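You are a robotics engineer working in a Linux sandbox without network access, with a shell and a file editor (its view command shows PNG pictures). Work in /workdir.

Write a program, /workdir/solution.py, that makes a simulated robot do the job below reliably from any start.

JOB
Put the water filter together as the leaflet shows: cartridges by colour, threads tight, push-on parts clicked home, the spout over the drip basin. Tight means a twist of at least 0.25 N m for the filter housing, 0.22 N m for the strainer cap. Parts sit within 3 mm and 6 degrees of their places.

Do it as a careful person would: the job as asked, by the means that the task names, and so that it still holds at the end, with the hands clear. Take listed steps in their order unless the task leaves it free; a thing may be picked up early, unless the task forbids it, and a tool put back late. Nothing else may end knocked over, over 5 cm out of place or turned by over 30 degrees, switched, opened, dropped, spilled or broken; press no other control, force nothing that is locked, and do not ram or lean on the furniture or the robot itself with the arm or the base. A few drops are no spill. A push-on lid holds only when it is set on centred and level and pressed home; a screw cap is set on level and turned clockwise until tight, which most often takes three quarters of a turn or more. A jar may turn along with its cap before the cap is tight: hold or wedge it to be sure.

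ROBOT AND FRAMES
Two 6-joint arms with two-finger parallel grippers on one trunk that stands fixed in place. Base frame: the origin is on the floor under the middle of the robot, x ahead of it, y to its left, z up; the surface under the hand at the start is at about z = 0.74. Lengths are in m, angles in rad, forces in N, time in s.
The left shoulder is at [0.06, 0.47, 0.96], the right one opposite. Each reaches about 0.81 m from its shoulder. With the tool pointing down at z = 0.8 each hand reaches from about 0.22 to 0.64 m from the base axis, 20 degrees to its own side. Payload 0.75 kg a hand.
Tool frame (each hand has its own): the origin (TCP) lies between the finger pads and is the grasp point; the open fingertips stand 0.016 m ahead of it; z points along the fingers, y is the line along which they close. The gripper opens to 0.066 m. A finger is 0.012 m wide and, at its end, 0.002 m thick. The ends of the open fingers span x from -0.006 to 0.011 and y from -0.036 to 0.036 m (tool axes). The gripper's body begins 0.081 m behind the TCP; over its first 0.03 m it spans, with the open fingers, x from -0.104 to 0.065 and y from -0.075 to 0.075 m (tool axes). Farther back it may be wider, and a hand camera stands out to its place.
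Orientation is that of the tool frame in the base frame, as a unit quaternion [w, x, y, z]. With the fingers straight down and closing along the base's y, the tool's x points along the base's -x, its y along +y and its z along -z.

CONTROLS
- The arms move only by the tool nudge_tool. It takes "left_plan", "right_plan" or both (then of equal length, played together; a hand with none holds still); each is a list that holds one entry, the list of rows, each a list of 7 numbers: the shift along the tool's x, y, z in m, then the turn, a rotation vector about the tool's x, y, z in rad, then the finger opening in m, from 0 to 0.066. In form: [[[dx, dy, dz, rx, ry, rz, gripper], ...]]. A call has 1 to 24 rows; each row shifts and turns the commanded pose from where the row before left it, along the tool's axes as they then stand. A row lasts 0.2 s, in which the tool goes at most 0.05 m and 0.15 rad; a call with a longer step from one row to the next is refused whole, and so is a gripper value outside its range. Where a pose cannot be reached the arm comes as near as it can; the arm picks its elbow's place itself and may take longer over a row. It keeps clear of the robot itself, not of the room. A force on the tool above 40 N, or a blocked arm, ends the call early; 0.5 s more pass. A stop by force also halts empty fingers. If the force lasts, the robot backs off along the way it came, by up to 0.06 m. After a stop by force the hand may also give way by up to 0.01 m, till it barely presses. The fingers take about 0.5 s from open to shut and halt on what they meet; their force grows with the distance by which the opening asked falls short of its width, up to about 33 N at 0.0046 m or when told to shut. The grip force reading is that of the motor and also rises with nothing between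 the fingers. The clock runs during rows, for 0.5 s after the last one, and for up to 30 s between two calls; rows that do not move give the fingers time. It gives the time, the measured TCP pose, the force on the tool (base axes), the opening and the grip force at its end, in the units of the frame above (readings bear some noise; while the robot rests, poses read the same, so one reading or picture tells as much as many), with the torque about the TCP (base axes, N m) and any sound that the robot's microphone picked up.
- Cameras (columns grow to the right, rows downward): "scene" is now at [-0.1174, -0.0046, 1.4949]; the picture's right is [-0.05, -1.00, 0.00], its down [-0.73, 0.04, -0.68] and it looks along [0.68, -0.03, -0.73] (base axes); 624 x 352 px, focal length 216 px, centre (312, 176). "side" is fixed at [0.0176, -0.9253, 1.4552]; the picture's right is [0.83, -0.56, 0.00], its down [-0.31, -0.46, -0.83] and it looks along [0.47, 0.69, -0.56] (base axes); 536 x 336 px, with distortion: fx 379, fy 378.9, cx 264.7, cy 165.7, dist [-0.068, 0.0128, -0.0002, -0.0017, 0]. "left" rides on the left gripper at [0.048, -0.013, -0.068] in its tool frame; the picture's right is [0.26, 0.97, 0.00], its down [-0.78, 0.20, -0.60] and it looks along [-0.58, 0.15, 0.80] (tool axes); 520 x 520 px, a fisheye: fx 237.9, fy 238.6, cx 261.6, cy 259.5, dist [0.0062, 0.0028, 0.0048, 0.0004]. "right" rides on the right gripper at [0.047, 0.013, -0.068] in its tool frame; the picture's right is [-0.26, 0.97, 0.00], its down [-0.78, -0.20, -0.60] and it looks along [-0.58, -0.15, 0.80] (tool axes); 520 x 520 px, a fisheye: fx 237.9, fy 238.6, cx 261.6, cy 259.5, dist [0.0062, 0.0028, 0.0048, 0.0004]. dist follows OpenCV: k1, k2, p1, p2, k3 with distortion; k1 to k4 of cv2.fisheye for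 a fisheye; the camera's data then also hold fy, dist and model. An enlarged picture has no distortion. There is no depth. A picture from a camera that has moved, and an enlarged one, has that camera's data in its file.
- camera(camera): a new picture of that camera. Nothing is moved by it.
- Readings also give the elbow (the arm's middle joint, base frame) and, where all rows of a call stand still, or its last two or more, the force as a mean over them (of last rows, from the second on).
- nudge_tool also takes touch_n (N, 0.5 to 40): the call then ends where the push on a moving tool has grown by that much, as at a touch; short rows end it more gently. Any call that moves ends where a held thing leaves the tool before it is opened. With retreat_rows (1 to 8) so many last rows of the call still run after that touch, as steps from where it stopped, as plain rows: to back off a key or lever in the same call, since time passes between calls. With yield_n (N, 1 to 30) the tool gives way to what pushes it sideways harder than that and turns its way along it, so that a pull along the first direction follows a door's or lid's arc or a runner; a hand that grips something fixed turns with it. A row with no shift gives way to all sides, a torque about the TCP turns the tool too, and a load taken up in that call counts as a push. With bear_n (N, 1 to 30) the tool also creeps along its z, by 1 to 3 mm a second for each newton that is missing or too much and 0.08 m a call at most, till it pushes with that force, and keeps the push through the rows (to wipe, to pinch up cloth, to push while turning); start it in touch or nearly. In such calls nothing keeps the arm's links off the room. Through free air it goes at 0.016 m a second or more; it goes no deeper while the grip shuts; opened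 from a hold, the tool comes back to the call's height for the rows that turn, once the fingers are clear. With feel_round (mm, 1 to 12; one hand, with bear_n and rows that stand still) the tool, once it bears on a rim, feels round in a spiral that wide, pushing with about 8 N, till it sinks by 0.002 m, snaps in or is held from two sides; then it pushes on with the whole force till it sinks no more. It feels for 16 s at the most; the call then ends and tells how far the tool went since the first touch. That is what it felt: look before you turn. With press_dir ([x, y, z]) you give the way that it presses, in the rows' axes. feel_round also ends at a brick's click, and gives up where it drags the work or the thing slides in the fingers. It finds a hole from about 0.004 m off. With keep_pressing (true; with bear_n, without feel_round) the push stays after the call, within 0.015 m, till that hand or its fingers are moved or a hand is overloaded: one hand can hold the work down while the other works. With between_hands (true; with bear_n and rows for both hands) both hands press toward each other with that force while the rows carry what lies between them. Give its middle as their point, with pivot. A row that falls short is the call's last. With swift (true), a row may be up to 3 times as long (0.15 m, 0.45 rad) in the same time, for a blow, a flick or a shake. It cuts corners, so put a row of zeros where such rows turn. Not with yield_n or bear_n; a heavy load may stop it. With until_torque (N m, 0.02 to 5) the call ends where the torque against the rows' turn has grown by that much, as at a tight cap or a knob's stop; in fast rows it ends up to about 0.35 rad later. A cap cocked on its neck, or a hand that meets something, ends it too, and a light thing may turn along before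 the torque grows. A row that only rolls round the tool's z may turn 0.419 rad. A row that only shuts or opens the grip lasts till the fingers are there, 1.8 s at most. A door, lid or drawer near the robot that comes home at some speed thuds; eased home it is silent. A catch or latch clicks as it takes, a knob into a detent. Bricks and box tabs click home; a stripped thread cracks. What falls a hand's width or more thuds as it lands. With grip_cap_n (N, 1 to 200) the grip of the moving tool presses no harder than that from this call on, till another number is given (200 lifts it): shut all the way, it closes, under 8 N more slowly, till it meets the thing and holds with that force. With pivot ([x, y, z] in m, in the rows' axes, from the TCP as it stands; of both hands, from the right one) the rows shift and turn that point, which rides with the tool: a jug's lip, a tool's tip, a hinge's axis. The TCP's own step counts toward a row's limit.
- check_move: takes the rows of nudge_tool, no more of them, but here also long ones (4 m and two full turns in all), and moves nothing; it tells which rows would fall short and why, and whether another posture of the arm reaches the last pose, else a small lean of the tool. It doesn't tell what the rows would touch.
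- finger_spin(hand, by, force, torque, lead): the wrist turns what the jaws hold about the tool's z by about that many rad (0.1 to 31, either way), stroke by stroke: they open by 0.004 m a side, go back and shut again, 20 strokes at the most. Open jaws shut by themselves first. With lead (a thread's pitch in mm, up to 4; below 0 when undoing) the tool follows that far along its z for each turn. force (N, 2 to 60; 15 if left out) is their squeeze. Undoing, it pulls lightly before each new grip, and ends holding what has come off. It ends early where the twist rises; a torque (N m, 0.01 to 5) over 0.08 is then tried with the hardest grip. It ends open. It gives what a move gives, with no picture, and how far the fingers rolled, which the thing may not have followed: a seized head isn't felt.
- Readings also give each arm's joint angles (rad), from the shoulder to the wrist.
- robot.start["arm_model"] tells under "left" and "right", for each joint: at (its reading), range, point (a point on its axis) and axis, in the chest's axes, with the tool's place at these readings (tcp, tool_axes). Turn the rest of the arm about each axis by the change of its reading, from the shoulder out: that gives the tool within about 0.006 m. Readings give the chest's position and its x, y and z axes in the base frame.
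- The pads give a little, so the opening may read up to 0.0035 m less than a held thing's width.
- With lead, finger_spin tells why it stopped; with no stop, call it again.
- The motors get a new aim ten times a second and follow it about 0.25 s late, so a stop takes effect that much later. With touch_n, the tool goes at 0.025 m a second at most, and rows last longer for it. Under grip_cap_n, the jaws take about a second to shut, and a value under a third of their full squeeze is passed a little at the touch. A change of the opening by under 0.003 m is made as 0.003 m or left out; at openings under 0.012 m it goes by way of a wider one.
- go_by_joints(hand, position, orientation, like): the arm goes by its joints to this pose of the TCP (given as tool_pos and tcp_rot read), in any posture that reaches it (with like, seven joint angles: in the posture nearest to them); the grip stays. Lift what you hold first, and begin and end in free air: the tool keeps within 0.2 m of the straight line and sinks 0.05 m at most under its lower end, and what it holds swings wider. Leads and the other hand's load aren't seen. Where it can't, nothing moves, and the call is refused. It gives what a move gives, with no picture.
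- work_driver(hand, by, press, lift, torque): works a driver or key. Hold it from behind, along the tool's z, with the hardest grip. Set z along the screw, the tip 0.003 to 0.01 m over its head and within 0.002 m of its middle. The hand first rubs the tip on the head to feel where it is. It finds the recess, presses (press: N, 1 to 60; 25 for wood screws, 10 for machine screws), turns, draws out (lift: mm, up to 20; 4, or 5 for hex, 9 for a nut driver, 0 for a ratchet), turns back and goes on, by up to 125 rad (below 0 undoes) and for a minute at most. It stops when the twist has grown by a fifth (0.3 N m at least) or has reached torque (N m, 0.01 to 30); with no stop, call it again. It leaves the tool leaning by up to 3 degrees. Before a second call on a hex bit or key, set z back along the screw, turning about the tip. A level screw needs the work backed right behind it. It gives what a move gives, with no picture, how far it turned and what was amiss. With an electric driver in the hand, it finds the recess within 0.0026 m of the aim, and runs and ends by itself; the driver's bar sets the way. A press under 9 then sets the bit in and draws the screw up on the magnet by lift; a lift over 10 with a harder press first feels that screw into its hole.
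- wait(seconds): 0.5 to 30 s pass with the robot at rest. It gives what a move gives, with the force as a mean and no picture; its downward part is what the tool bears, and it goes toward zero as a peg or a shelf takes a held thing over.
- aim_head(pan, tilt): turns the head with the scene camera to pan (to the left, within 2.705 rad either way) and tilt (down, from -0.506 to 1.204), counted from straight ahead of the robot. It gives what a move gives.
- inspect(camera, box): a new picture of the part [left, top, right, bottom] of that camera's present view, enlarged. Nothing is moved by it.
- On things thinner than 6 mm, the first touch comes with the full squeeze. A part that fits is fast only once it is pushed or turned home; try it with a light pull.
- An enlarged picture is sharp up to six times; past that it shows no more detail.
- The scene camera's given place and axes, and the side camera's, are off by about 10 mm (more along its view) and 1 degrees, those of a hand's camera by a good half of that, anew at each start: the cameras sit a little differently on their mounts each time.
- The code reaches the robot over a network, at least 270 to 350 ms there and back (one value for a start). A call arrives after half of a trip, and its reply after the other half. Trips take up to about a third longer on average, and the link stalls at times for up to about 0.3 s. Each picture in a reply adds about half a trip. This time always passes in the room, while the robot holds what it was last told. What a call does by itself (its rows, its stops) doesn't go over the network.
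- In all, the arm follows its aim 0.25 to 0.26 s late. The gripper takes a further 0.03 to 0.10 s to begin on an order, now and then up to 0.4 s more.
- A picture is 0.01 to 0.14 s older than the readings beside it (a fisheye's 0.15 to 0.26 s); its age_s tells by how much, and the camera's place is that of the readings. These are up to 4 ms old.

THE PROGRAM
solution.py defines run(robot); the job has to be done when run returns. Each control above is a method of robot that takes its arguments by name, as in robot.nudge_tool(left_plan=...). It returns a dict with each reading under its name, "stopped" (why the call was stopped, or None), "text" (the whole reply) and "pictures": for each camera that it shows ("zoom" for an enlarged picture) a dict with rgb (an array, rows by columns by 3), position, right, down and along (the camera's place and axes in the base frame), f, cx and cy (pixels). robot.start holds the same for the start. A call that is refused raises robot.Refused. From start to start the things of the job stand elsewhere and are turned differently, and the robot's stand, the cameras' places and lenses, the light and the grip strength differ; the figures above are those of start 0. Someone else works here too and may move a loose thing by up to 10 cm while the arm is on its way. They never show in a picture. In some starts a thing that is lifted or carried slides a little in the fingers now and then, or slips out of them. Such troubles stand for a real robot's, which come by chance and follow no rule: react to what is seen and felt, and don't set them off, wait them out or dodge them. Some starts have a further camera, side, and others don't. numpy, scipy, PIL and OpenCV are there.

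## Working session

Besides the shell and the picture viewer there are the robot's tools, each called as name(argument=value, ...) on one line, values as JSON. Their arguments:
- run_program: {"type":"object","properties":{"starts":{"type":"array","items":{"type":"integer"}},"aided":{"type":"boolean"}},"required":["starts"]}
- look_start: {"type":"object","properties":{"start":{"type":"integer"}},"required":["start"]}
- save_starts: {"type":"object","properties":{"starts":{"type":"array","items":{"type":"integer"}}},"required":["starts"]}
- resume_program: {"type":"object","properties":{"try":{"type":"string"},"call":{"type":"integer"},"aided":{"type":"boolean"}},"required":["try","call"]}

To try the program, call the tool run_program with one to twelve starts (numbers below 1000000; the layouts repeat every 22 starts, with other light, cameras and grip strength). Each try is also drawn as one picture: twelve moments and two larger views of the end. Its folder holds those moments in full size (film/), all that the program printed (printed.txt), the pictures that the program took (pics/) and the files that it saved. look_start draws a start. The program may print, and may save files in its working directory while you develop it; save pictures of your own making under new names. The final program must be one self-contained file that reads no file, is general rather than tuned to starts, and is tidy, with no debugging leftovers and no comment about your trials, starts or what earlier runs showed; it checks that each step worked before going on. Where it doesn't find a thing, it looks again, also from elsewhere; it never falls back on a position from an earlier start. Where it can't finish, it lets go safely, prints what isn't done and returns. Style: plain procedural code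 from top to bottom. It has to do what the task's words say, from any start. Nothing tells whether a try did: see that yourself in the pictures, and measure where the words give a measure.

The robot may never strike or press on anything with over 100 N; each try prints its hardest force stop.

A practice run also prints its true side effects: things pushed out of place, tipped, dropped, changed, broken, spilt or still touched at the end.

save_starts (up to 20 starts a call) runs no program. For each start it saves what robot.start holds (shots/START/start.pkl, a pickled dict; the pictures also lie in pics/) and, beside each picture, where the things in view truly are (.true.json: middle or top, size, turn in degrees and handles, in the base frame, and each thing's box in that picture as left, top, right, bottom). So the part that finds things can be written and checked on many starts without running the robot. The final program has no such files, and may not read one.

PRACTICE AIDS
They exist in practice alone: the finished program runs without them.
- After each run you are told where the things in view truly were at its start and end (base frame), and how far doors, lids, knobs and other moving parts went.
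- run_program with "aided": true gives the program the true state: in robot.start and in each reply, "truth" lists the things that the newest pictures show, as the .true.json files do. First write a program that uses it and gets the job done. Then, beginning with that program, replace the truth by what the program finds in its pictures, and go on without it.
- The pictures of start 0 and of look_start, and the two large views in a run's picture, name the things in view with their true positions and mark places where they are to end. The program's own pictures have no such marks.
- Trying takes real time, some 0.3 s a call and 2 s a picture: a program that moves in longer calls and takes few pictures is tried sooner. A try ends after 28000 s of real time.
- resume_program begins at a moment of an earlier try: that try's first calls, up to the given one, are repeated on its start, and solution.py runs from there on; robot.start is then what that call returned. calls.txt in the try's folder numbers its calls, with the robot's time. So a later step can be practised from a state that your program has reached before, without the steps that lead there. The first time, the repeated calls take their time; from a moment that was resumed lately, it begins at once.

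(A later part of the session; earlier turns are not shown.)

View /workdir/view/a.png

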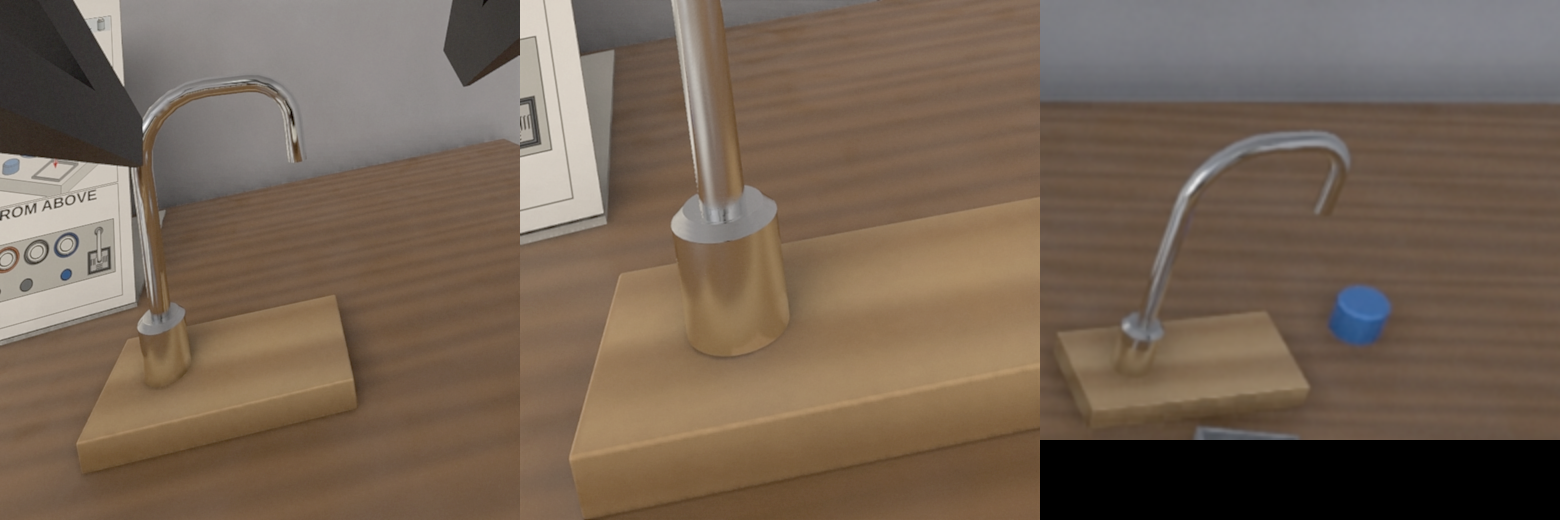

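```bash
cd /workdir && ls && wc -l src/*.py exp/*.py tools/*.py
```

```text
exp
pics
runs
shots
solution.py
src
start0
tools
view
  104 src/a_geometry.py
  102 src/b_solids.py
   93 src/c_things.py
  140 src/d_pictures.py
  276 src/e_arm.py
   76 src/f_find.py
  151 src/g_plan.py
   93 src/h_survey.py
   28 exp/devlog.py
   29 exp/e1.py
   19 exp/e2.py
   63 exp/lib0.py
   32 exp/survey.py
   14 tools/armerr.py
   35 tools/armfit.py
   30 tools/basefit.py
   26 tools/basefit2.py
    3 tools/build.py
   27 tools/bundle.py
   13 tools/calls.py
   11 tools/cam.py
   26 tools/dev.py
    1 tools/fake.py
   35 tools/fingerfit.py
   17 tools/fr.py
   15 tools/handgrid.py
   14 tools/mont.py
   38 tools/partfit.py
   11 tools/truthparts.py
   14 tools/truthtab.py
 1536 total
```

```bash
cd /workdir && cat src/a_geometry.py src/b_solids.py src/c_things.py
```

```text
import functools
import itertools

import cv2
import numpy as np
from scipy.ndimage import distance_transform_edt
from scipy.optimize import least_squares
from scipy.spatial.transform import Rotation

# ---------------------------------------------------------------- poses

DEG = np.pi / 180
UP = np.array([0.0, 0.0, 1.0])


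def turn(vector):
    return cv2.Rodrigues(np.asarray(vector, float))[0]


def turn_vector(R):
    return Rotation.from_matrix(R).as_rotvec()


def rot(axis, angle):
    R = np.zeros(np.shape(angle) + (3, 3))
    i, j = (axis + 1) % 3, (axis + 2) % 3
    R[..., axis, axis] = 1
    R[..., i, i] = R[..., j, j] = np.cos(angle)
    R[..., j, i], R[..., i, j] = np.sin(angle), -np.sin(angle)
    return R


def rot_x(angle):
    return rot(0, angle)


def rot_y(angle):
    return rot(1, angle)


def rot_z(angle):
    return rot(2, angle)


def pose(p=(0, 0, 0), R=np.eye(3)):
    T = np.zeros(np.broadcast_shapes(np.shape(p)[:-1], R.shape[:-2]) + (4, 4))
    T[..., :3, :3], T[..., :3, 3], T[..., 3, 3] = R, p, 1
    return T


def inv(T):
    return np.linalg.inv(T)


def apply(T, points):
    """Points carried by a pose, or by each of a stack of poses."""
    return np.asarray(points, float) @ np.swapaxes(T[..., :3, :3], -1, -2) + (T[:3, 3] if T.ndim == 2 else T[:, None, :3, 3])


def shifted(T, by):
    return pose(by) @ T


def turned_about(centre, R):
    """The motion that turns the room by R about a point."""
    return pose(centre - R @ centre, R)


def unit(v):
    return v / np.maximum(np.linalg.norm(v, axis=-1, keepdims=True), 1e-12)


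def wrap(angle, period=2 * np.pi):
    return (angle + period / 2) % period - period / 2


def heading(v):
    return np.arctan2(v[..., 1], v[..., 0])


def angle_between(a, b):
    return np.arccos(np.clip(unit(a) @ unit(b), -1, 1))


def turn_onto(a, b):
    """The shortest turn that takes direction a to direction b."""
    return turn(unit(np.cross(a, b)) * angle_between(a, b))


def twist(u, centre):
    """The motion that shifts by u[:3] and turns by the rotation vector u[3:] about centre."""
    return shifted(turned_about(centre, turn(u[3:])), u[:3])


def difference(goal, T):
    """The shift and the turn that take pose T to the goal."""
    return np.append(goal[:3, 3] - T[:3, 3], turn_vector(goal[:3, :3] @ T[:3, :3].T))


def levelled(T):
    """The pose with its z axis set straight up."""
    return pose(T[:3, 3], turn_onto(T[:3, 2], UP) @ T[:3, :3])


# ---------------------------------------------------------------- solids


def cyl(radius, z0, z1, colour, at=(0, 0), hole=0.0, frame=None):
    T = pose([at[0], at[1], (z0 + z1) / 2])
    return dict(round=True, T=T if frame is None else frame @ T, hole=hole, colour=colour, flare=np.zeros(2),
                half=np.array([radius, radius, (z1 - z0) / 2]))


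def box(hx, hy, z0, z1, colour, at=(0, 0), hole=0.0, frame=None, flare=(0, 0)):
    """A box whose half widths, hx and hy at mid height, grow by flare for each metre along z."""
    return dict(cyl(hx, z0, z1, colour, at, hole, frame), round=False, flare=np.array(flare, float),
                half=np.array([hx, hy, (z1 - z0) / 2]))


def bulk(solid):
    """The radius of a ball that holds a solid."""
    return np.linalg.norm(solid["half"]) * (1 + abs(solid["flare"]).sum())


def moved(T, solids):
    return [dict(s, T=T @ s["T"]) for s in solids]


def span(o, d, half, solid):
    """Where rays enter and leave an endless round or square bar along z."""
    if solid["round"]:
        a = d[:, 0] ** 2 + d[:, 1] ** 2 + 1e-12
        b = (d[:, :2] @ o[:2]) / a
        disc = b * b - (o[:2] @ o[:2] - half[0] ** 2) / a
        root = np.sqrt(np.maximum(disc, 0))
        return np.where(disc > 0, -b - root, np.inf), np.where(disc > 0, -b + root, -np.inf)
    normals = np.column_stack([[1, -1, 0, 0], [0, 0, 1, -1], -np.repeat(solid["flare"], 2)])
    outward = normals @ d.T
    t = (np.repeat(half[:2], 2) - normals @ o)[:, None] / outward
    return np.where(outward < 0, t, -np.inf).max(0), np.where(outward > 0, t, np.inf).min(0)


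def cast(solids, eye, rays):
    """For each ray the distance to the first solid, its index (-1 for none) and how level its face lies."""
    depth, index, level = np.full(len(rays), np.inf), np.full(len(rays), -1), np.ones(len(rays))
    for i, s in enumerate(solids):
        R, towards = s["T"][:3, :3], s["T"][:3, 3] - eye
        near = np.flatnonzero((rays @ towards) ** 2 >= towards @ towards - bulk(s) ** 2)
        if not len(near):
            continue
        o, d = -towards @ R, rays[near] @ R + 1e-12
        za, zb = (-s["half"][2] - o[2]) / d[:, 2], (s["half"][2] - o[2]) / d[:, 2]
        cap = np.minimum(za, zb)
        enter, leave = span(o, d, s["half"], s)
        enter, leave = np.maximum(enter, cap), np.minimum(leave, np.maximum(za, zb))
        if s["hole"]:
            h0, h1 = span(o, d, np.full(2, s["hole"]), s)
            enter = np.where((h0 < enter) & (enter < h1), h1, enter)
        hit = (enter < leave) & (enter > 0) & (enter < depth[near])
        depth[near[hit]], index[near[hit]] = enter[hit], i
        if not s["flare"].any():
            level[near[hit]] = np.where(enter[hit] == cap[hit], abs(R[2, 2]), 0.6 * np.hypot(R[2, 0], R[2, 1]))
    return depth, index, level


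def outline(solids, eye):
    """Points along the edges and the silhouettes of solids: place, tangent, length stood for and owner."""
    ring = (np.arange(48) + 0.5) * 2 * np.pi / 48
    radial = np.stack([np.cos(ring), np.sin(ring), 0 * ring], 1)
    along = (np.arange(14)[:, None] + 0.5) / 7 - 1
    out = []
    for i, s in enumerate(solids):
        half, pieces = s["half"], []
        sizes = [half] + ([np.array([s["hole"], s["hole"], half[2]])] if s["hole"] else [])
        if s["round"]:
            for size in sizes:
                for z in (-half[2], half[2]):
                    pieces.append((radial * size[0] + UP * z, np.cross(UP, radial), size[0] * 2 * np.pi / 48))
            o = apply(inv(s["T"]), eye)
            for side in (-1, 1):
                a = heading(o) + side * np.arccos(min(1, half[0] / max(np.hypot(o[0], o[1]), 1e-9)))
                pieces.append((half[0] * rot_z(a)[:, 0] + along * half[2] * UP, UP, half[2] / 7))
        else:
            for size in sizes:
                for k, axis in enumerate(np.eye(3)):
                    for a, b in ((1, 1), (1, -1), (-1, 1), (-1, -1)):
                        line = np.roll([0, a, b], k) + along * axis
                        line = line * (size + line[:, 2:] * size[2] * np.append(s["flare"], 0))
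                        pieces.append((line, unit(line[1] - line[0]), size[k] / 7))
        for points, tangent, length in pieces:
            n = len(points)
            out.append((apply(s["T"], points), np.broadcast_to(tangent, (n, 3)) @ s["T"][:3, :3].T,
                        np.full(n, length), np.full(n, i)))
    return [np.concatenate(column) for column in zip(*out)]


def distance_to(solids, points):
    """How far points lie outside the nearest of the solids, whose holes count as filled."""
    nearest = np.full(points.shape[:-1], np.inf)
    for s in solids:
        p = abs((points - s["T"][:3, 3]) @ s["T"][:3, :3])
        over = np.stack([np.hypot(p[..., 0], p[..., 1]), p[..., 2]], -1) - s["half"][1:] if s["round"] else p - s["half"]
        nearest = np.minimum(nearest, np.linalg.norm(np.maximum(over, 0), axis=-1) + np.minimum(over.max(-1), 0))
    return nearest


# ---------------------------------------------------------------- the things of the job

COLOURS = dict(unknown=(np.nan,) * 3, chrome=(np.nan,) * 3, table=(76, 52, 34), wood=(128, 92, 50), white=(168, 164, 159),
               grey=(76, 77, 80), black=(26, 26, 26), orange=(160, 72, 20), blue=(24, 58, 125), red=(120, 22, 18),
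               gauze=(48, 38, 32), clear=(72, 86, 92), carbon=(42, 42, 42), slotted=(85, 86, 88), finger=(26, 25, 25))

TABLE_TOP = 0.74
PLATE_TOP = 0.768
TABLE = [box(0.4, 0.85, 0.70, TABLE_TOP - 0.002, "table", (0.6, 0))]

# The base's own frame lies on its plate under the middle neck, x away from the robot and y to the left.
NECKS = [(0, 0.0855), (0, 0), (0, -0.0855)]
INLET, WELL, STEM, OUTLET, FRAME = (-0.0865, 0.1057), (-0.0865, 0.0252), (-0.0865, -0.0855), (0.0177, -0.1811), (-0.0699, -0.1814)
BASE = [box(0.0792, 0.1783, TABLE_TOP - PLATE_TOP, 0, "white", (-0.0353, -0.0467)),
        cyl(0.0045, 0, 0.0153, "grey", INLET), cyl(0.0124, 0, 0.0216, "grey", WELL, 0.0088),
        cyl(0.0035, 0, 0.0128, "chrome", STEM), cyl(0.0065, 0, 0.0187, "chrome", OUTLET),
        box(0.0334, 0.0334, 0, 0.0035, "grey", FRAME, 0.0299)]
for neck, colour in zip(NECKS, ("orange", "black", "blue")):
    BASE += [cyl(0.0359, 0, 0.0002, colour, neck, 0.0309), cyl(0.0232, 0, 0.0135, "grey", neck),
             cyl(0.0058, 0.0135, 0.0331, colour, neck)]

PORT = pose([0, 0, 0.009], rot_y(np.pi / 2))
SHAPES = dict(
    ring=[cyl(0.029, -0.002, 0.002, "black", hole=0.0243)],
    housing=[cyl(0.029, -0.065, -0.0504, "white", hole=0.0241), cyl(0.0275, -0.0504, 0.0396, "clear", hole=0.0241),
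             cyl(0.0285, 0.0396, 0.0443, "white"), cyl(0.019, 0.0443, 0.065, "white")],
    gauze=[cyl(0.008, 0.006, 0.0165, "red"), cyl(0.0075, -0.0165, 0.006, "gauze")],
    cap=[cyl(0.0175, -0.014, 0.0135, "grey")],
    knob=[cyl(0.016, -0.011, 0.011, "blue")],
    elbow=[cyl(0.011, -0.018, 0, "white", hole=0.005), cyl(0.0095, 0, 0.0172, "white"),
           cyl(0.008, 0, 0.0176, "white", frame=PORT), cyl(0.0064, 0.0176, 0.0206, "blue", frame=PORT)],
    basin=[box(0.029, 0.029, -0.01, 0.01, "grey", hole=0.0261), box(0.028, 0.028, -0.01, 0.001, "grey", hole=0.022),
           box(0.028, 0.028, -0.01, -0.007, "grey")],
    grid=[box(0.025, 0.025, -0.0105, -0.008, "slotted"), cyl(0.006, -0.008, 0.0105, "chrome")])
for name, ends, middle in (("sediment", "orange", "white"), ("carbon", "black", "carbon"), ("membrane", "blue", "white")):
    SHAPES[name] = [cyl(0.018, -0.044, -0.023, ends), cyl(0.0173, -0.023, 0.029, middle), cyl(0.018, 0.029, 0.044, ends)]

# ---------------------------------------------------------------- the hand

FINGER_X, FINGER_END, WIDE_OPEN = 0.0033, 0.016, 0.066
DOWNWARD = np.diag([-1.0, 1.0, -1.0])


def fingertips(gap):
    return [box(0.0096, 0.0002, 0, 0.028, "finger", flare=(0.318, 0),
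                frame=pose([FINGER_X, side * gap / 2, FINGER_END], rot_x(np.pi + side * 0.08))) for side in (1, -1)]


def fingers(gap):
    """What the fingers hide from the hand's camera."""
    return fingertips(gap) + [box(0.022, 0.0105, 0.018, 0.09, "unknown", flare=(0.32, 0.24),
                                  frame=pose([FINGER_X, side * gap / 2, FINGER_END], rot_x(np.pi + side * 0.27)))
                              for side in (1, -1)]


def hand_balls(gap):
    """Balls (x, y, z, radius) that stand for the hand in the tool's frame: the fingers first, then the rest."""
    finger = [(0.0145, 0.004, 0.0015), (0.009, 0.005, 0.0025), (0.002, 0.006, 0.0037), (-0.007, 0.007, 0.0052),
              (-0.018, 0.009, 0.007), (-0.031, 0.011, 0.01), (-0.046, 0.012, 0.014), (-0.064, 0.012, 0.015)]
    balls = [(FINGER_X + a * x, b * (gap / 2 + r), z, r) for z, x, r in finger for a in (-1, 1) for b in (-1, 1)]
    balls += [(x, y, -0.09, 0.016) for x in (-0.01, 0.01) for y in (-0.062, -0.03, 0, 0.03, 0.062)]
    balls += [(0.053, y, -0.081, 0.013) for y in (-0.013, 0.013)] + [(-0.08, y, -0.117, 0.026) for y in (-0.01, 0.01)]
    balls += [(-0.045, 0, -0.11, 0.025), (0, 0, -0.125, 0.04), (0, 0, -0.165, 0.036), (0, 0, -0.2, 0.04)]
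    return np.array(balls)


def grip_lines(kind):
    """Where a part can be gripped: middle, closing direction, width, how far along the fingers, and if fit for mounting."""
    x, y, z = np.eye(3)
    if kind == "ring":
        return [(0 * z, y, 0.058, 0.0135, True)]
    if kind == "housing":
        return [(0.0565 * z, y, 0.038, 0.008, True), (0.022 * z, y, 0.055, 0.003, False), (0 * z, y, 0.055, 0.003, False)]
    if kind == "gauze":
        return [(0.011 * z, y, 0.016, 0.0115, True)]
    if kind == "cap":
        return [(0.004 * z, y, 0.035, 0.007, True)]
    if kind == "knob":
        return [(0.003 * z, y, 0.032, 0.009, True)]
    if kind == "basin":
        return [(0.003 * z, y, 0.058, 0.011, True)]
    if kind == "grid":
        return [(0.004 * z, rot_z(a * DEG) @ y, 0.012, 0.011, True) for a in range(0, 90, 15)]
    if kind == "elbow":
        return [(0.009 * z + 0.0055 * x, x, 0.030, 0.011, True), (0 * z, z, 0.035, 0.011, False), (0.008 * z, y, 0.019, 0.011, True)]
    if kind == "spout":
        return [(h * z, rot_z(a * DEG) @ y, w, 0.005, True) for h, w in ((0.02, 0.021), (0.06, 0.0105), (0.09, 0.0105)) for a in range(0, 180, 10)]
    return [(0.031 * z, y, 0.036, 0.003, True), (0.01 * z, y, 0.035, 0.003, True)]


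def spins(kind):
    """The turns about its own axis that leave a part looking the same."""
    return np.arange(0, 360, dict(basin=90, grid=90, elbow=360, spout=360).get(kind, 10)) * DEG
```

```bash
cd /workdir && cat src/d_pictures.py src/e_arm.py
```

```text
# ---------------------------------------------------------------- pictures


def make_view(picture):
    """A picture with its camera: T is the camera's pose, with x to the right, y down and z along the view."""
    axes = np.stack([picture["right"], picture["down"], picture["along"]], 1)
    view = dict(T=pose(picture["position"], Rotation.from_matrix(axes).as_matrix()),
                f=np.array([picture["f"], picture.get("fy", picture["f"])]),
                c=np.array([picture["cx"], picture["cy"]]) - 0.5,
                fisheye=picture["dist"] if picture.get("model") == "fisheye" else None,
                image=cv2.GaussianBlur(np.float32(picture["rgb"]), (0, 0), 0.7))
    view["usable"] = np.zeros(view["image"].shape[:2], np.uint8)
    view["usable"][2:-2, 2:-2] = 1
    if view["fisheye"] is not None:
        rows, columns = np.indices(view["usable"].shape)
        view["usable"][np.hypot(columns - view["c"][0], rows - view["c"][1]) > 1.12 * view["f"][0]] = 0
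    return view


def project(view, points):
    p = apply(inv(view["T"]), points)
    if view["fisheye"] is None:
        return p[..., :2] / np.maximum(p[..., 2:], 1e-4) * view["f"] + view["c"]
    r = np.maximum(np.linalg.norm(p[..., :2], axis=-1, keepdims=True), 1e-9)
    theta = np.arctan2(r, p[..., 2:])
    bent = theta * np.polyval([*view["fisheye"][::-1], 1], np.minimum(theta, 1.3) ** 2)
    return p[..., :2] / r * bent * view["f"] + view["c"]


def sample(image, pixels, how=cv2.INTER_LINEAR):
    """The image at an (n, m, 2) array of pixels; zero outside of it."""
    pixels = np.float32(np.clip(pixels, -50, 5000))
    return np.concatenate([cv2.remap(image, part, None, how) for part in np.array_split(pixels, len(pixels) // 30000 + 1)])


def in_view(view, points):
    return sample(view["usable"], project(view, points)[:, None], cv2.INTER_NEAREST)[:, 0] > 0


def shade(solids, eye, rays):
    """The colour that rays are expected to meet (nan where unknown), with the distance and the solid."""
    depth, index, level = cast(solids, eye, rays)
    table = np.array([COLOURS[s["colour"]] for s in solids] + [COLOURS["unknown"]], float)
    return table[index] * (0.75 + 0.25 * level[:, None]), depth, index


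def visible_edges(view, solids, others):
    """The edges of solids that a view should show, each with the colour step expected across it."""
    eye = view["T"][:3, 3]
    points, tangents, lengths, owner = outline(solids, eye)
    keep = np.flatnonzero(in_view(view, points))
    rays, distance = unit(points[keep] - eye), np.linalg.norm(points[keep] - eye, axis=1)
    across = np.cross(rays, tangents[keep])
    weight = np.clip(np.linalg.norm(across, axis=1) * lengths[keep] / distance * view["f"][0] / 4, 0, 1.5)
    across = unit(across)
    sides = [shade(solids + others, eye, unit(rays + k * across / view["f"][0])) for k in (-0.8, 0.8)]
    own = [(index == owner[keep]) & (abs(depth - distance) < 0.003 + 0.4 * np.array([s["half"][0] for s in solids])[owner[keep]])
           for _, depth, index in sides]
    covered = np.minimum(sides[0][1], sides[1][1]) < distance - 0.012
    step = np.log(sides[1][0]) - np.log(sides[0][0])
    good = (own[0] | own[1]) & ~covered & ~(np.linalg.norm(step, axis=1) < 0.2)
    keep, across = keep[good], across[good]
    pixels = project(view, points[keep])
    tangent = unit(project(view, points[keep] + 1e-4 * tangents[keep]) - pixels)
    normal = tangent[:, ::-1] * [1, -1]
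    normal *= np.sign(np.sum(normal * (project(view, points[keep] + 1e-4 * across) - pixels), 1))[:, None]
    return dict(id=keep, points=points[keep], pixels=pixels, normal=normal, step=step[good], weight=weight[good])


def edge_profiles(view, edges, reach):
    """How much the picture looks like each edge, at half-pixel steps along its normal."""
    offsets = np.arange(-2 * reach - 3, 2 * reach + 4) / 2
    pixels = edges["pixels"][:, None] + offsets[None, :, None] * edges["normal"][:, None]
    colours = sample(view["image"], pixels)
    usable = sample(view["usable"], pixels, cv2.INTER_NEAREST)
    slope = (colours[:, 4:] - colours[:, :-4]) / (colours.mean(1, keepdims=True) + 15)
    expected = np.nan_to_num(unit(edges["step"]))
    size = np.linalg.norm(slope, axis=2)
    along = np.maximum(np.einsum("nkc,nc->nk", slope, expected), 0)
    strength = np.where(np.isnan(edges["step"][:, :1]), 0.6 * size, along ** 3 / (size ** 2 + 1e-9))
    peak = np.zeros_like(strength)
    middle = strength[:, 1:-1]
    peak[:, 1:-1] = (middle >= strength[:, 2:]) & (middle > strength[:, :-2])
    bend = np.minimum(strength[:, 2:] + strength[:, :-2] - 2 * middle, -1e-9)
    where = offsets[3:-3] + np.clip((strength[:, :-2] - strength[:, 2:]) / bend / 4, -0.25, 0.25)
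    score = peak[:, 1:-1] * middle ** 2 / (middle ** 2 + 0.12 ** 2) * usable[:, 1:-5] * usable[:, 5:-1]
    best = np.argsort(-score, 1)[:, :5]
    return np.take_along_axis(where, best, 1), np.take_along_axis(score, best, 1)


def settle_edges(J, where, score, weight, u, prior_at, blurs):
    """Moves the parameters u till the edges lie on peaks of their profiles; returns u and the support."""
    for blur in blurs:
        pull = score * np.exp(-0.5 * ((where - (J @ u)[:, None]) / blur) ** 2)
        total = pull.sum(1) + 1e-9
        w = weight * total / (total + 0.25) / (2 * blur ** 2 + 2)
        u = np.linalg.solve(J.T @ (J * w[:, None]) + np.eye(len(u)), J.T @ (w * (pull * where).sum(1) / total) + prior_at)
    found = (score * np.exp(-0.5 * (where - (J @ u)[:, None]) ** 2)).max(1)
    return u, weight @ found - 0.5 * (u - prior_at) @ (u - prior_at), J.T @ (J * w[:, None])


def fit(views, solids, others, centre, freedom, reach=12, rounds=3):
    """The small motion of solids about centre that lays their edges on those of the pictures.

    The rows of freedom are the motions allowed (shift, then turn), each one standard deviation long.
    Returns the motion, the share of the expected edges that was found, their number and the information gained.
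    """
    freedom = np.asarray(freedom, float)
    total, share, count, information = np.zeros(len(freedom)), 0.0, 0.0, None
    draws = np.random.default_rng(0).normal(size=(24, len(freedom)))
    for stage in range(rounds):
        motion = twist(total @ freedom, centre)
        rows = []
        for view in views:
            edges = visible_edges(view, moved(motion, solids), others)
            if len(edges["id"]) > 3:
                back = apply(inv(motion), edges["points"])
                J = np.stack([np.sum((project(view, apply(twist((total + 0.01 * e) @ freedom, centre), back))
                                      - edges["pixels"]) * edges["normal"], 1) / 0.01 for e in np.eye(len(freedom))], 1)
                rows.append((J, *edge_profiles(view, edges, max(4, reach // 2 ** stage)), edges["weight"]))
        if not rows:
            return np.eye(4), 0.0, 0.0, None
        J, where, score, weight = [np.concatenate(column) for column in zip(*rows)]
        wide = max(4, reach // 2 ** stage) / 2
        starts = [(0 * total, np.geomspace(wide, 0.8, 12)), (0 * total, np.geomspace(1.5, 0.8, 6))]
        if stage == 0:
            scale = min(1.0, wide / (np.sqrt(np.mean(np.sum(J * J, 1))) + 1e-9))
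            starts += [(scale * d, np.geomspace(max(wide / 3, 1), 0.8, 8)) for d in draws]
        u, support, information = max((settle_edges(J, where, score, weight, u, -total, blurs) for u, blurs in starts),
                                      key=lambda result: result[1])
        total = total + u
        count = weight.sum()
        share = (support + 0.5 * total @ total) / count
    return twist(total @ freedom, centre), share, count, information


def free_motions(shift, angle):
    return np.diag([shift] * 3 + [angle] * 3)


# ---------------------------------------------------------------- the arms' geometry

SIDE = dict(left=-1, right=1)
UPPER_ARM, FOREARM, HAND_LENGTH = np.array([0.05955, 0, 0.3]), 0.3, 0.1998
ARMS = {}


def shoulder(hand):
    return np.array([0.06, -0.47 * SIDE[hand], 0.96])


def chain(hand, angles):
    """For joint angles (any stack of six): the tool's pose, a point on each joint's axis and these axes."""
    a = np.moveaxis(np.asarray(angles), -1, 0)
    waist = rot_z(a[0])
    fore = waist @ rot_y(a[1] + a[2])
    rolled = fore @ rot_z(a[3])
    R = rolled @ rot_y(a[4]) @ rot_z(a[5])
    elbow = shoulder(hand) + waist @ rot_y(a[1]) @ UPPER_ARM
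    wrist = elbow + FOREARM * fore[..., 2]
    root = 0 * elbow + shoulder(hand)
    axes = [waist[..., 2], waist[..., 1], waist[..., 1], fore[..., 2], rolled[..., 1], R[..., 2]]
    return pose(wrist + HAND_LENGTH * R[..., 2], R), np.stack([root, root, elbow] + 3 * [wrist], -2), np.stack(axes, -2)


def solve_chain(hand, T):
    """The joint angles, elbow up and wrist bent down, for tool poses; nan where out of reach."""
    w = T[..., :3, 3] - HAND_LENGTH * T[..., :3, 2] - shoulder(hand)
    upper, crook = np.linalg.norm(UPPER_ARM), np.arctan2(UPPER_ARM[0], UPPER_ARM[2])
    cosine = (np.sum(w * w, -1) - upper ** 2 - FOREARM ** 2) / (2 * upper * FOREARM)
    bend = np.arccos(np.where(abs(cosine) <= 1, cosine, np.nan))
    raised = np.arctan2(np.hypot(w[..., 0], w[..., 1]), w[..., 2]) - crook
    raised = raised - np.arctan2(FOREARM * np.sin(bend), upper + FOREARM * np.cos(bend))
    M = np.swapaxes(rot_z(heading(w)) @ rot_y(raised + bend + crook), -1, -2) @ T[..., :3, :3]
    return np.stack([heading(w), raised, bend + crook, heading(M[..., 2]), np.arccos(np.clip(M[..., 2, 2], -1, 1)),
                     np.arctan2(M[..., 2, 1], -M[..., 2, 0])], -1)


def jacobian(hand, angles, point):
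    """How each joint shifts a point of the tool and turns the tool."""
    _, points, axes = chain(hand, angles)
    return np.hstack([np.cross(axes, point - points), axes]).T


def loads(hand, angles):
    """The torque of the arm's own weight about each joint."""
    T, points, axes = chain(hand, angles)
    masses = [(1, 8, 0.35 * points[..., 1, :] + 0.65 * points[..., 2, :]), (2, 8, (points[..., 2, :] + points[..., 3, :]) / 2),
              (5, 7, T[..., :3, 3] + T[..., :3, :3] @ [-0.012, 0, -0.105])]
    return sum(weight * np.cross(axes, centre[..., None, :] - points)[..., 2] * -(np.arange(6) <= last).astype(float)
               for last, weight, centre in masses)


# An arm's faults: six joint offsets, six sags under load, the shift of its stand and the turn of its camera.
FAULT_USUAL = np.concatenate([np.zeros(6), [0, 0, 0, -0.01, -0.015, 0], np.zeros(6)])
FAULT_SPREAD = np.concatenate([[0.04, 0.02, 0.02, 0.05, 0.05, 0.05], [1e-6, 0.001, 0.002, 0.01, 0.01, 0.01], [0.02] * 3, [0.008] * 3])


def true_pose(hand, angles, faults=None):
    """Where the tool really is when the joints read these angles."""
    faults = ARMS[hand]["faults"] if faults is None else faults
    return shifted(chain(hand, angles + faults[:6] + faults[6:12] * loads(hand, angles))[0], faults[12:15])


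def angles_for(hand, T):
    """What the joints have to read for the tool to be really at T."""
    faults = ARMS[hand]["faults"]
    angles = solve_chain(hand, shifted(T, -faults[12:15]))
    return angles - faults[:6] - faults[6:12] * loads(hand, angles - faults[:6])


def tool(hand):
    return true_pose(hand, ARMS[hand]["angles"])


def mount(hand, faults=None):
    """The camera's pose in the tool's frame. Its turn is reckoned about the fingertips, whose place in the picture is known."""
    faults = ARMS[hand]["faults"] if faults is None else faults
    return turned_about(np.array([FINGER_X, 0, FINGER_END]), turn(faults[15:])) @ ARMS[hand]["mount"]


def learn_faults(hand):
    """Fits the arm's faults to all places from which its camera has seen the base."""
    arm = ARMS[hand]
    angles, cameras, weights = [np.array(column) for column in zip(*arm["sightings"])]

    def misfit(u):
        faults = FAULT_USUAL + u * FAULT_SPREAD
        off = cameras @ inv(true_pose(hand, angles, faults) @ mount(hand, faults))
        shift = np.einsum("nij,nj->ni", off[:, :3], cameras[:, :, 3]) - cameras[:, :3, 3]
        return np.append(np.einsum("nij,nj->ni", weights, np.hstack([shift, turn_vector(off[:, :3, :3])])), u)

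    best = least_squares(misfit, (arm["faults"] - FAULT_USUAL) / FAULT_SPREAD, loss="soft_l1", f_scale=2)
    arm["faults"] = FAULT_USUAL + best.x * FAULT_SPREAD
    return best.fun[:6 * len(angles)].reshape(-1, 6)


# ---------------------------------------------------------------- moving the arms

DROOP = np.array([0, 0.0027, 0.0023, 0, 0.008, 0])
PLAY = np.array([0.0045, 0.0065, 0.005, 0.001, 0.001, 0.002])
PLAY_PER_LOAD = np.array([0, 0.0008, 0, 0, 0, 0])


def quaternion_pose(p, q):
    return pose(p, Rotation.from_quat(np.roll(q, -1)).as_matrix())


def note_readings(reply):
    for hand, arm in ARMS.items():
        arm["read"] = quaternion_pose(reply[hand + "_tool_pos"], reply[hand + "_tcp_rot"])
        told = np.array(reply[hand + "_joint angles"])[[0, 1, 3, 4, 5, 6]] * ([1, 1, 1, 1, 1, 1] if hand == "right" else [-1, 1, 1, -1, 1, -1])
        arm["angles"] = told + joint_step(hand, told, arm["read"])
        arm["gap"] = reply[hand + "_finger_gap"]
        arm["wrench"] = np.append(reply.get(hand + "_mean force", reply[hand + "_ft_force"]), reply[hand + "_torque"])


def joint_step(hand, angles, T):
    """The small change of the angles that brings the chain's tool to T."""
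    now = chain(hand, angles)[0]
    scale = np.array([1, 1, 1, 0.15, 0.15, 0.15])
    J = jacobian(hand, angles, now[:3, 3]) * scale[:, None]
    return np.linalg.solve(J.T @ J + 1e-4 * np.eye(6), J.T @ (difference(T, now) * scale))


def meet_arms(robot):
    for hand in SIDE:
        ARMS[hand] = dict(faults=FAULT_USUAL, sightings=[], way=np.zeros(6), bias=np.zeros(6), opening=WIDE_OPEN, holds=None)
    note_readings(robot.start)
    for hand, arm in ARMS.items():
        arm["aim"] = arm["angles"].copy()
        arm["lens"] = make_view(robot.start["pictures"][hand])
        arm["told_mount"] = arm["mount"] = inv(arm["read"]) @ arm["lens"]["T"]


def lag(hand, angles, way):
    """How far the joints come to rest from their aim: they droop, and friction holds them back on their way."""
    load = loads(hand, angles)
    return DROOP * load - way * (PLAY + PLAY_PER_LOAD * abs(load))


def send(robot, hand, aims, **options):
    """Commands the joint angles aims, one row for each (more where the step is too long), and notes the readings."""
    arm, rows = ARMS[hand], []
    before = chain(hand, arm["aim"])[0]
    for T in chain(hand, np.array(aims))[0]:
        step = inv(before) @ T
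        turned = turn_vector(step[:3, :3])
        count = int(max(np.linalg.norm(step[:3, 3]) / 0.048, np.linalg.norm(turned) / 0.145)) + 1
        rows += [[*(turn(-turned * k / count) @ step[:3, 3] / count), *(turned / count), arm["opening"]] for k in range(count)]
        before = T
    for first in range(0, len(rows), 24):
        reply = robot.nudge_tool(**{hand + "_plan": [np.array(rows[first:first + 24]).tolist()]}, **options)
        note_readings(reply)
        if reply["stopped"]:
            break
    arm["aim"] = np.array(aims[-1])
    if reply["stopped"]:
        arm["aim"], arm["way"] = arm["angles"].copy(), np.zeros(6)
    return reply


def follow(robot, hand, path, rest=1, free=True, **options):
    """Takes the joints through the angles of path, one row for each, with their lag allowed for.

    A move that ends in free air tells how much the lag differs from what was expected.
    """
    arm, aims = ARMS[hand], []
    turning_point = arm["angles"]
    for angles in path:
        going = abs(angles - turning_point) > 0.002
        arm["way"] = np.where(going, np.sign(angles - turning_point), arm["way"])
        turning_point = np.where(going, angles, turning_point)
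        aims.append(angles - lag(hand, angles, arm["way"]) - arm["bias"])
    reply = send(robot, hand, aims + aims[-1:] * rest, **options)
    if free and not reply["stopped"]:
        arm["bias"] = np.clip(arm["bias"] + 0.6 * (arm["angles"] - path[-1]), -0.03, 0.03)
    return reply


def settle_aim(robot, hand, angles):
    """Goes to these angles by the joints, after which the commanded pose is known exactly."""
    T = chain(hand, angles)[0]
    told = np.insert(angles, 2, 0) * [SIDE[hand], 1, 1, 1, SIDE[hand], 1, SIDE[hand]]
    note_readings(robot.go_by_joints(hand=hand, position=T[:3, 3].tolist(), like=told.tolist(),
                                     orientation=np.roll(Rotation.from_matrix(T[:3, :3]).as_quat(), 1).tolist()))
    ARMS[hand].update(aim=angles, way=np.zeros(6), bias=np.zeros(6))


def creep(robot, hand, step):
    """Moves the joints by a small step from where they are, taking up the play of those that turn round."""
    arm = ARMS[hand]
    way = np.where(step != 0, np.sign(step), arm["way"])
    aim = arm["aim"] + step + 0.9 * (lag(hand, arm["angles"], arm["way"]) - lag(hand, arm["angles"], way))
    arm["way"] = way
    return send(robot, hand, [aim, aim])


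def trim(robot, hand, goal, point, within=(0.0004, 0.002, 1.0 * DEG), tries=3):
    """Trims the tool towards goal till a point that rides with it is right sideways, in height and in tilt."""
    arm = ARMS[hand]
    scale = 1 / np.repeat(within, [2, 1, 3])
    for attempt in range(tries + 1):
        now = tool(hand) @ pose(point)
        error = difference(goal @ pose(point), now) * scale
        if attempt == tries or max(np.hypot(*error[:2]), abs(error[2]), np.linalg.norm(error[3:])) < 1:
            break
        J = jacobian(hand, arm["angles"], now[:3, 3]) * scale[:, None]
        options = []
        for moving in itertools.product((False, True), repeat=6):
            step = np.linalg.solve((J * moving).T @ (J * moving) + np.eye(6) / 0.02 ** 2, (J * moving).T @ error)
            doubt = np.where(step * arm["way"] > 0, 0.0003, 0.15 * PLAY + 0.0003) * moving
            options.append((np.sum((error - J @ step) ** 2) + np.sum((J * doubt) ** 2), step))
        step = min(options, key=lambda option: option[0])[1]
        if not step.any():
            break
        creep(robot, hand, step)
    return error / scale


def set_opening(robot, hand, opening, **options):
    ARMS[hand]["opening"] = float(np.clip(opening, 0, WIDE_OPEN))
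    send(robot, hand, [ARMS[hand]["aim"]] * 2, **options)


def joint_line(hand, start, end, pace=1.0):
    """Angles from start to end, one for each row, setting off and arriving gently."""
    poses = chain(hand, np.linspace(start, end, 9))[0]
    steps = inv(poses[:-1]) @ poses[1:]
    rows = 8 * max(np.linalg.norm(steps[:, :3, 3], axis=1).max() / 0.042, np.linalg.norm(turn_vector(steps[:, :3, :3]), axis=1).max() / 0.12,
                   abs(end - start).max() / 1.2) / pace
    speed = np.minimum(1, np.minimum(np.arange(1, int(rows) + 4), np.arange(int(rows) + 3, 0, -1)) / 2.5)
    return start + (end - start) * (np.cumsum(speed) / speed.sum())[:, None]


def straight_line(start, end, stride):
    """Poses from start to end, one for each row."""
    step = difference(end, start)
    count = int(max(np.linalg.norm(step[:3]), 0.3 * np.linalg.norm(step[3:])) / stride) + 1
    return np.array([twist(step * k / count, start[:3, 3]) @ start for k in range(1, count + 1)])


def slide(robot, hand, goal, stride=0.012, **options):
    """Moves the tool straight to goal."""
    path = angles_for(hand, straight_line(tool(hand), goal, stride))
    path = path[~np.isnan(path).any(1)]
    return follow(robot, hand, path if len(path) else [ARMS[hand]["angles"]], **options)


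# ---------------------------------------------------------------- the hands' cameras


def hand_view(hand, picture):
    view = make_view(picture)
    read = view["T"] @ inv(ARMS[hand]["told_mount"])
    view["angles"] = ARMS[hand]["angles"] + joint_step(hand, ARMS[hand]["angles"], read)
    view["tool"] = true_pose(hand, view["angles"])
    view["T"] = view["tool"] @ mount(hand)
    return view


def look(robot, hand):
    ARMS[hand]["view"] = hand_view(hand, robot.camera(camera=hand)["pictures"][hand])
    return ARMS[hand]["view"]


def look_closely(robot, hand, points):
    """An enlarged picture from a hand's camera that shows these points."""
    pixels = project(dict(ARMS[hand]["lens"], T=tool(hand) @ mount(hand)), points)
    low, high = pixels.min(0), pixels.max(0)
    half = np.clip((high - low).max() / 2 + 12, 45, 150)
    middle = np.clip((low + high) / 2, half + 1, 519 - half)
    reply = robot.inspect(camera=hand, box=np.append(middle - half, middle + half).tolist())
    return hand_view(hand, reply["pictures"]["zoom"])
```

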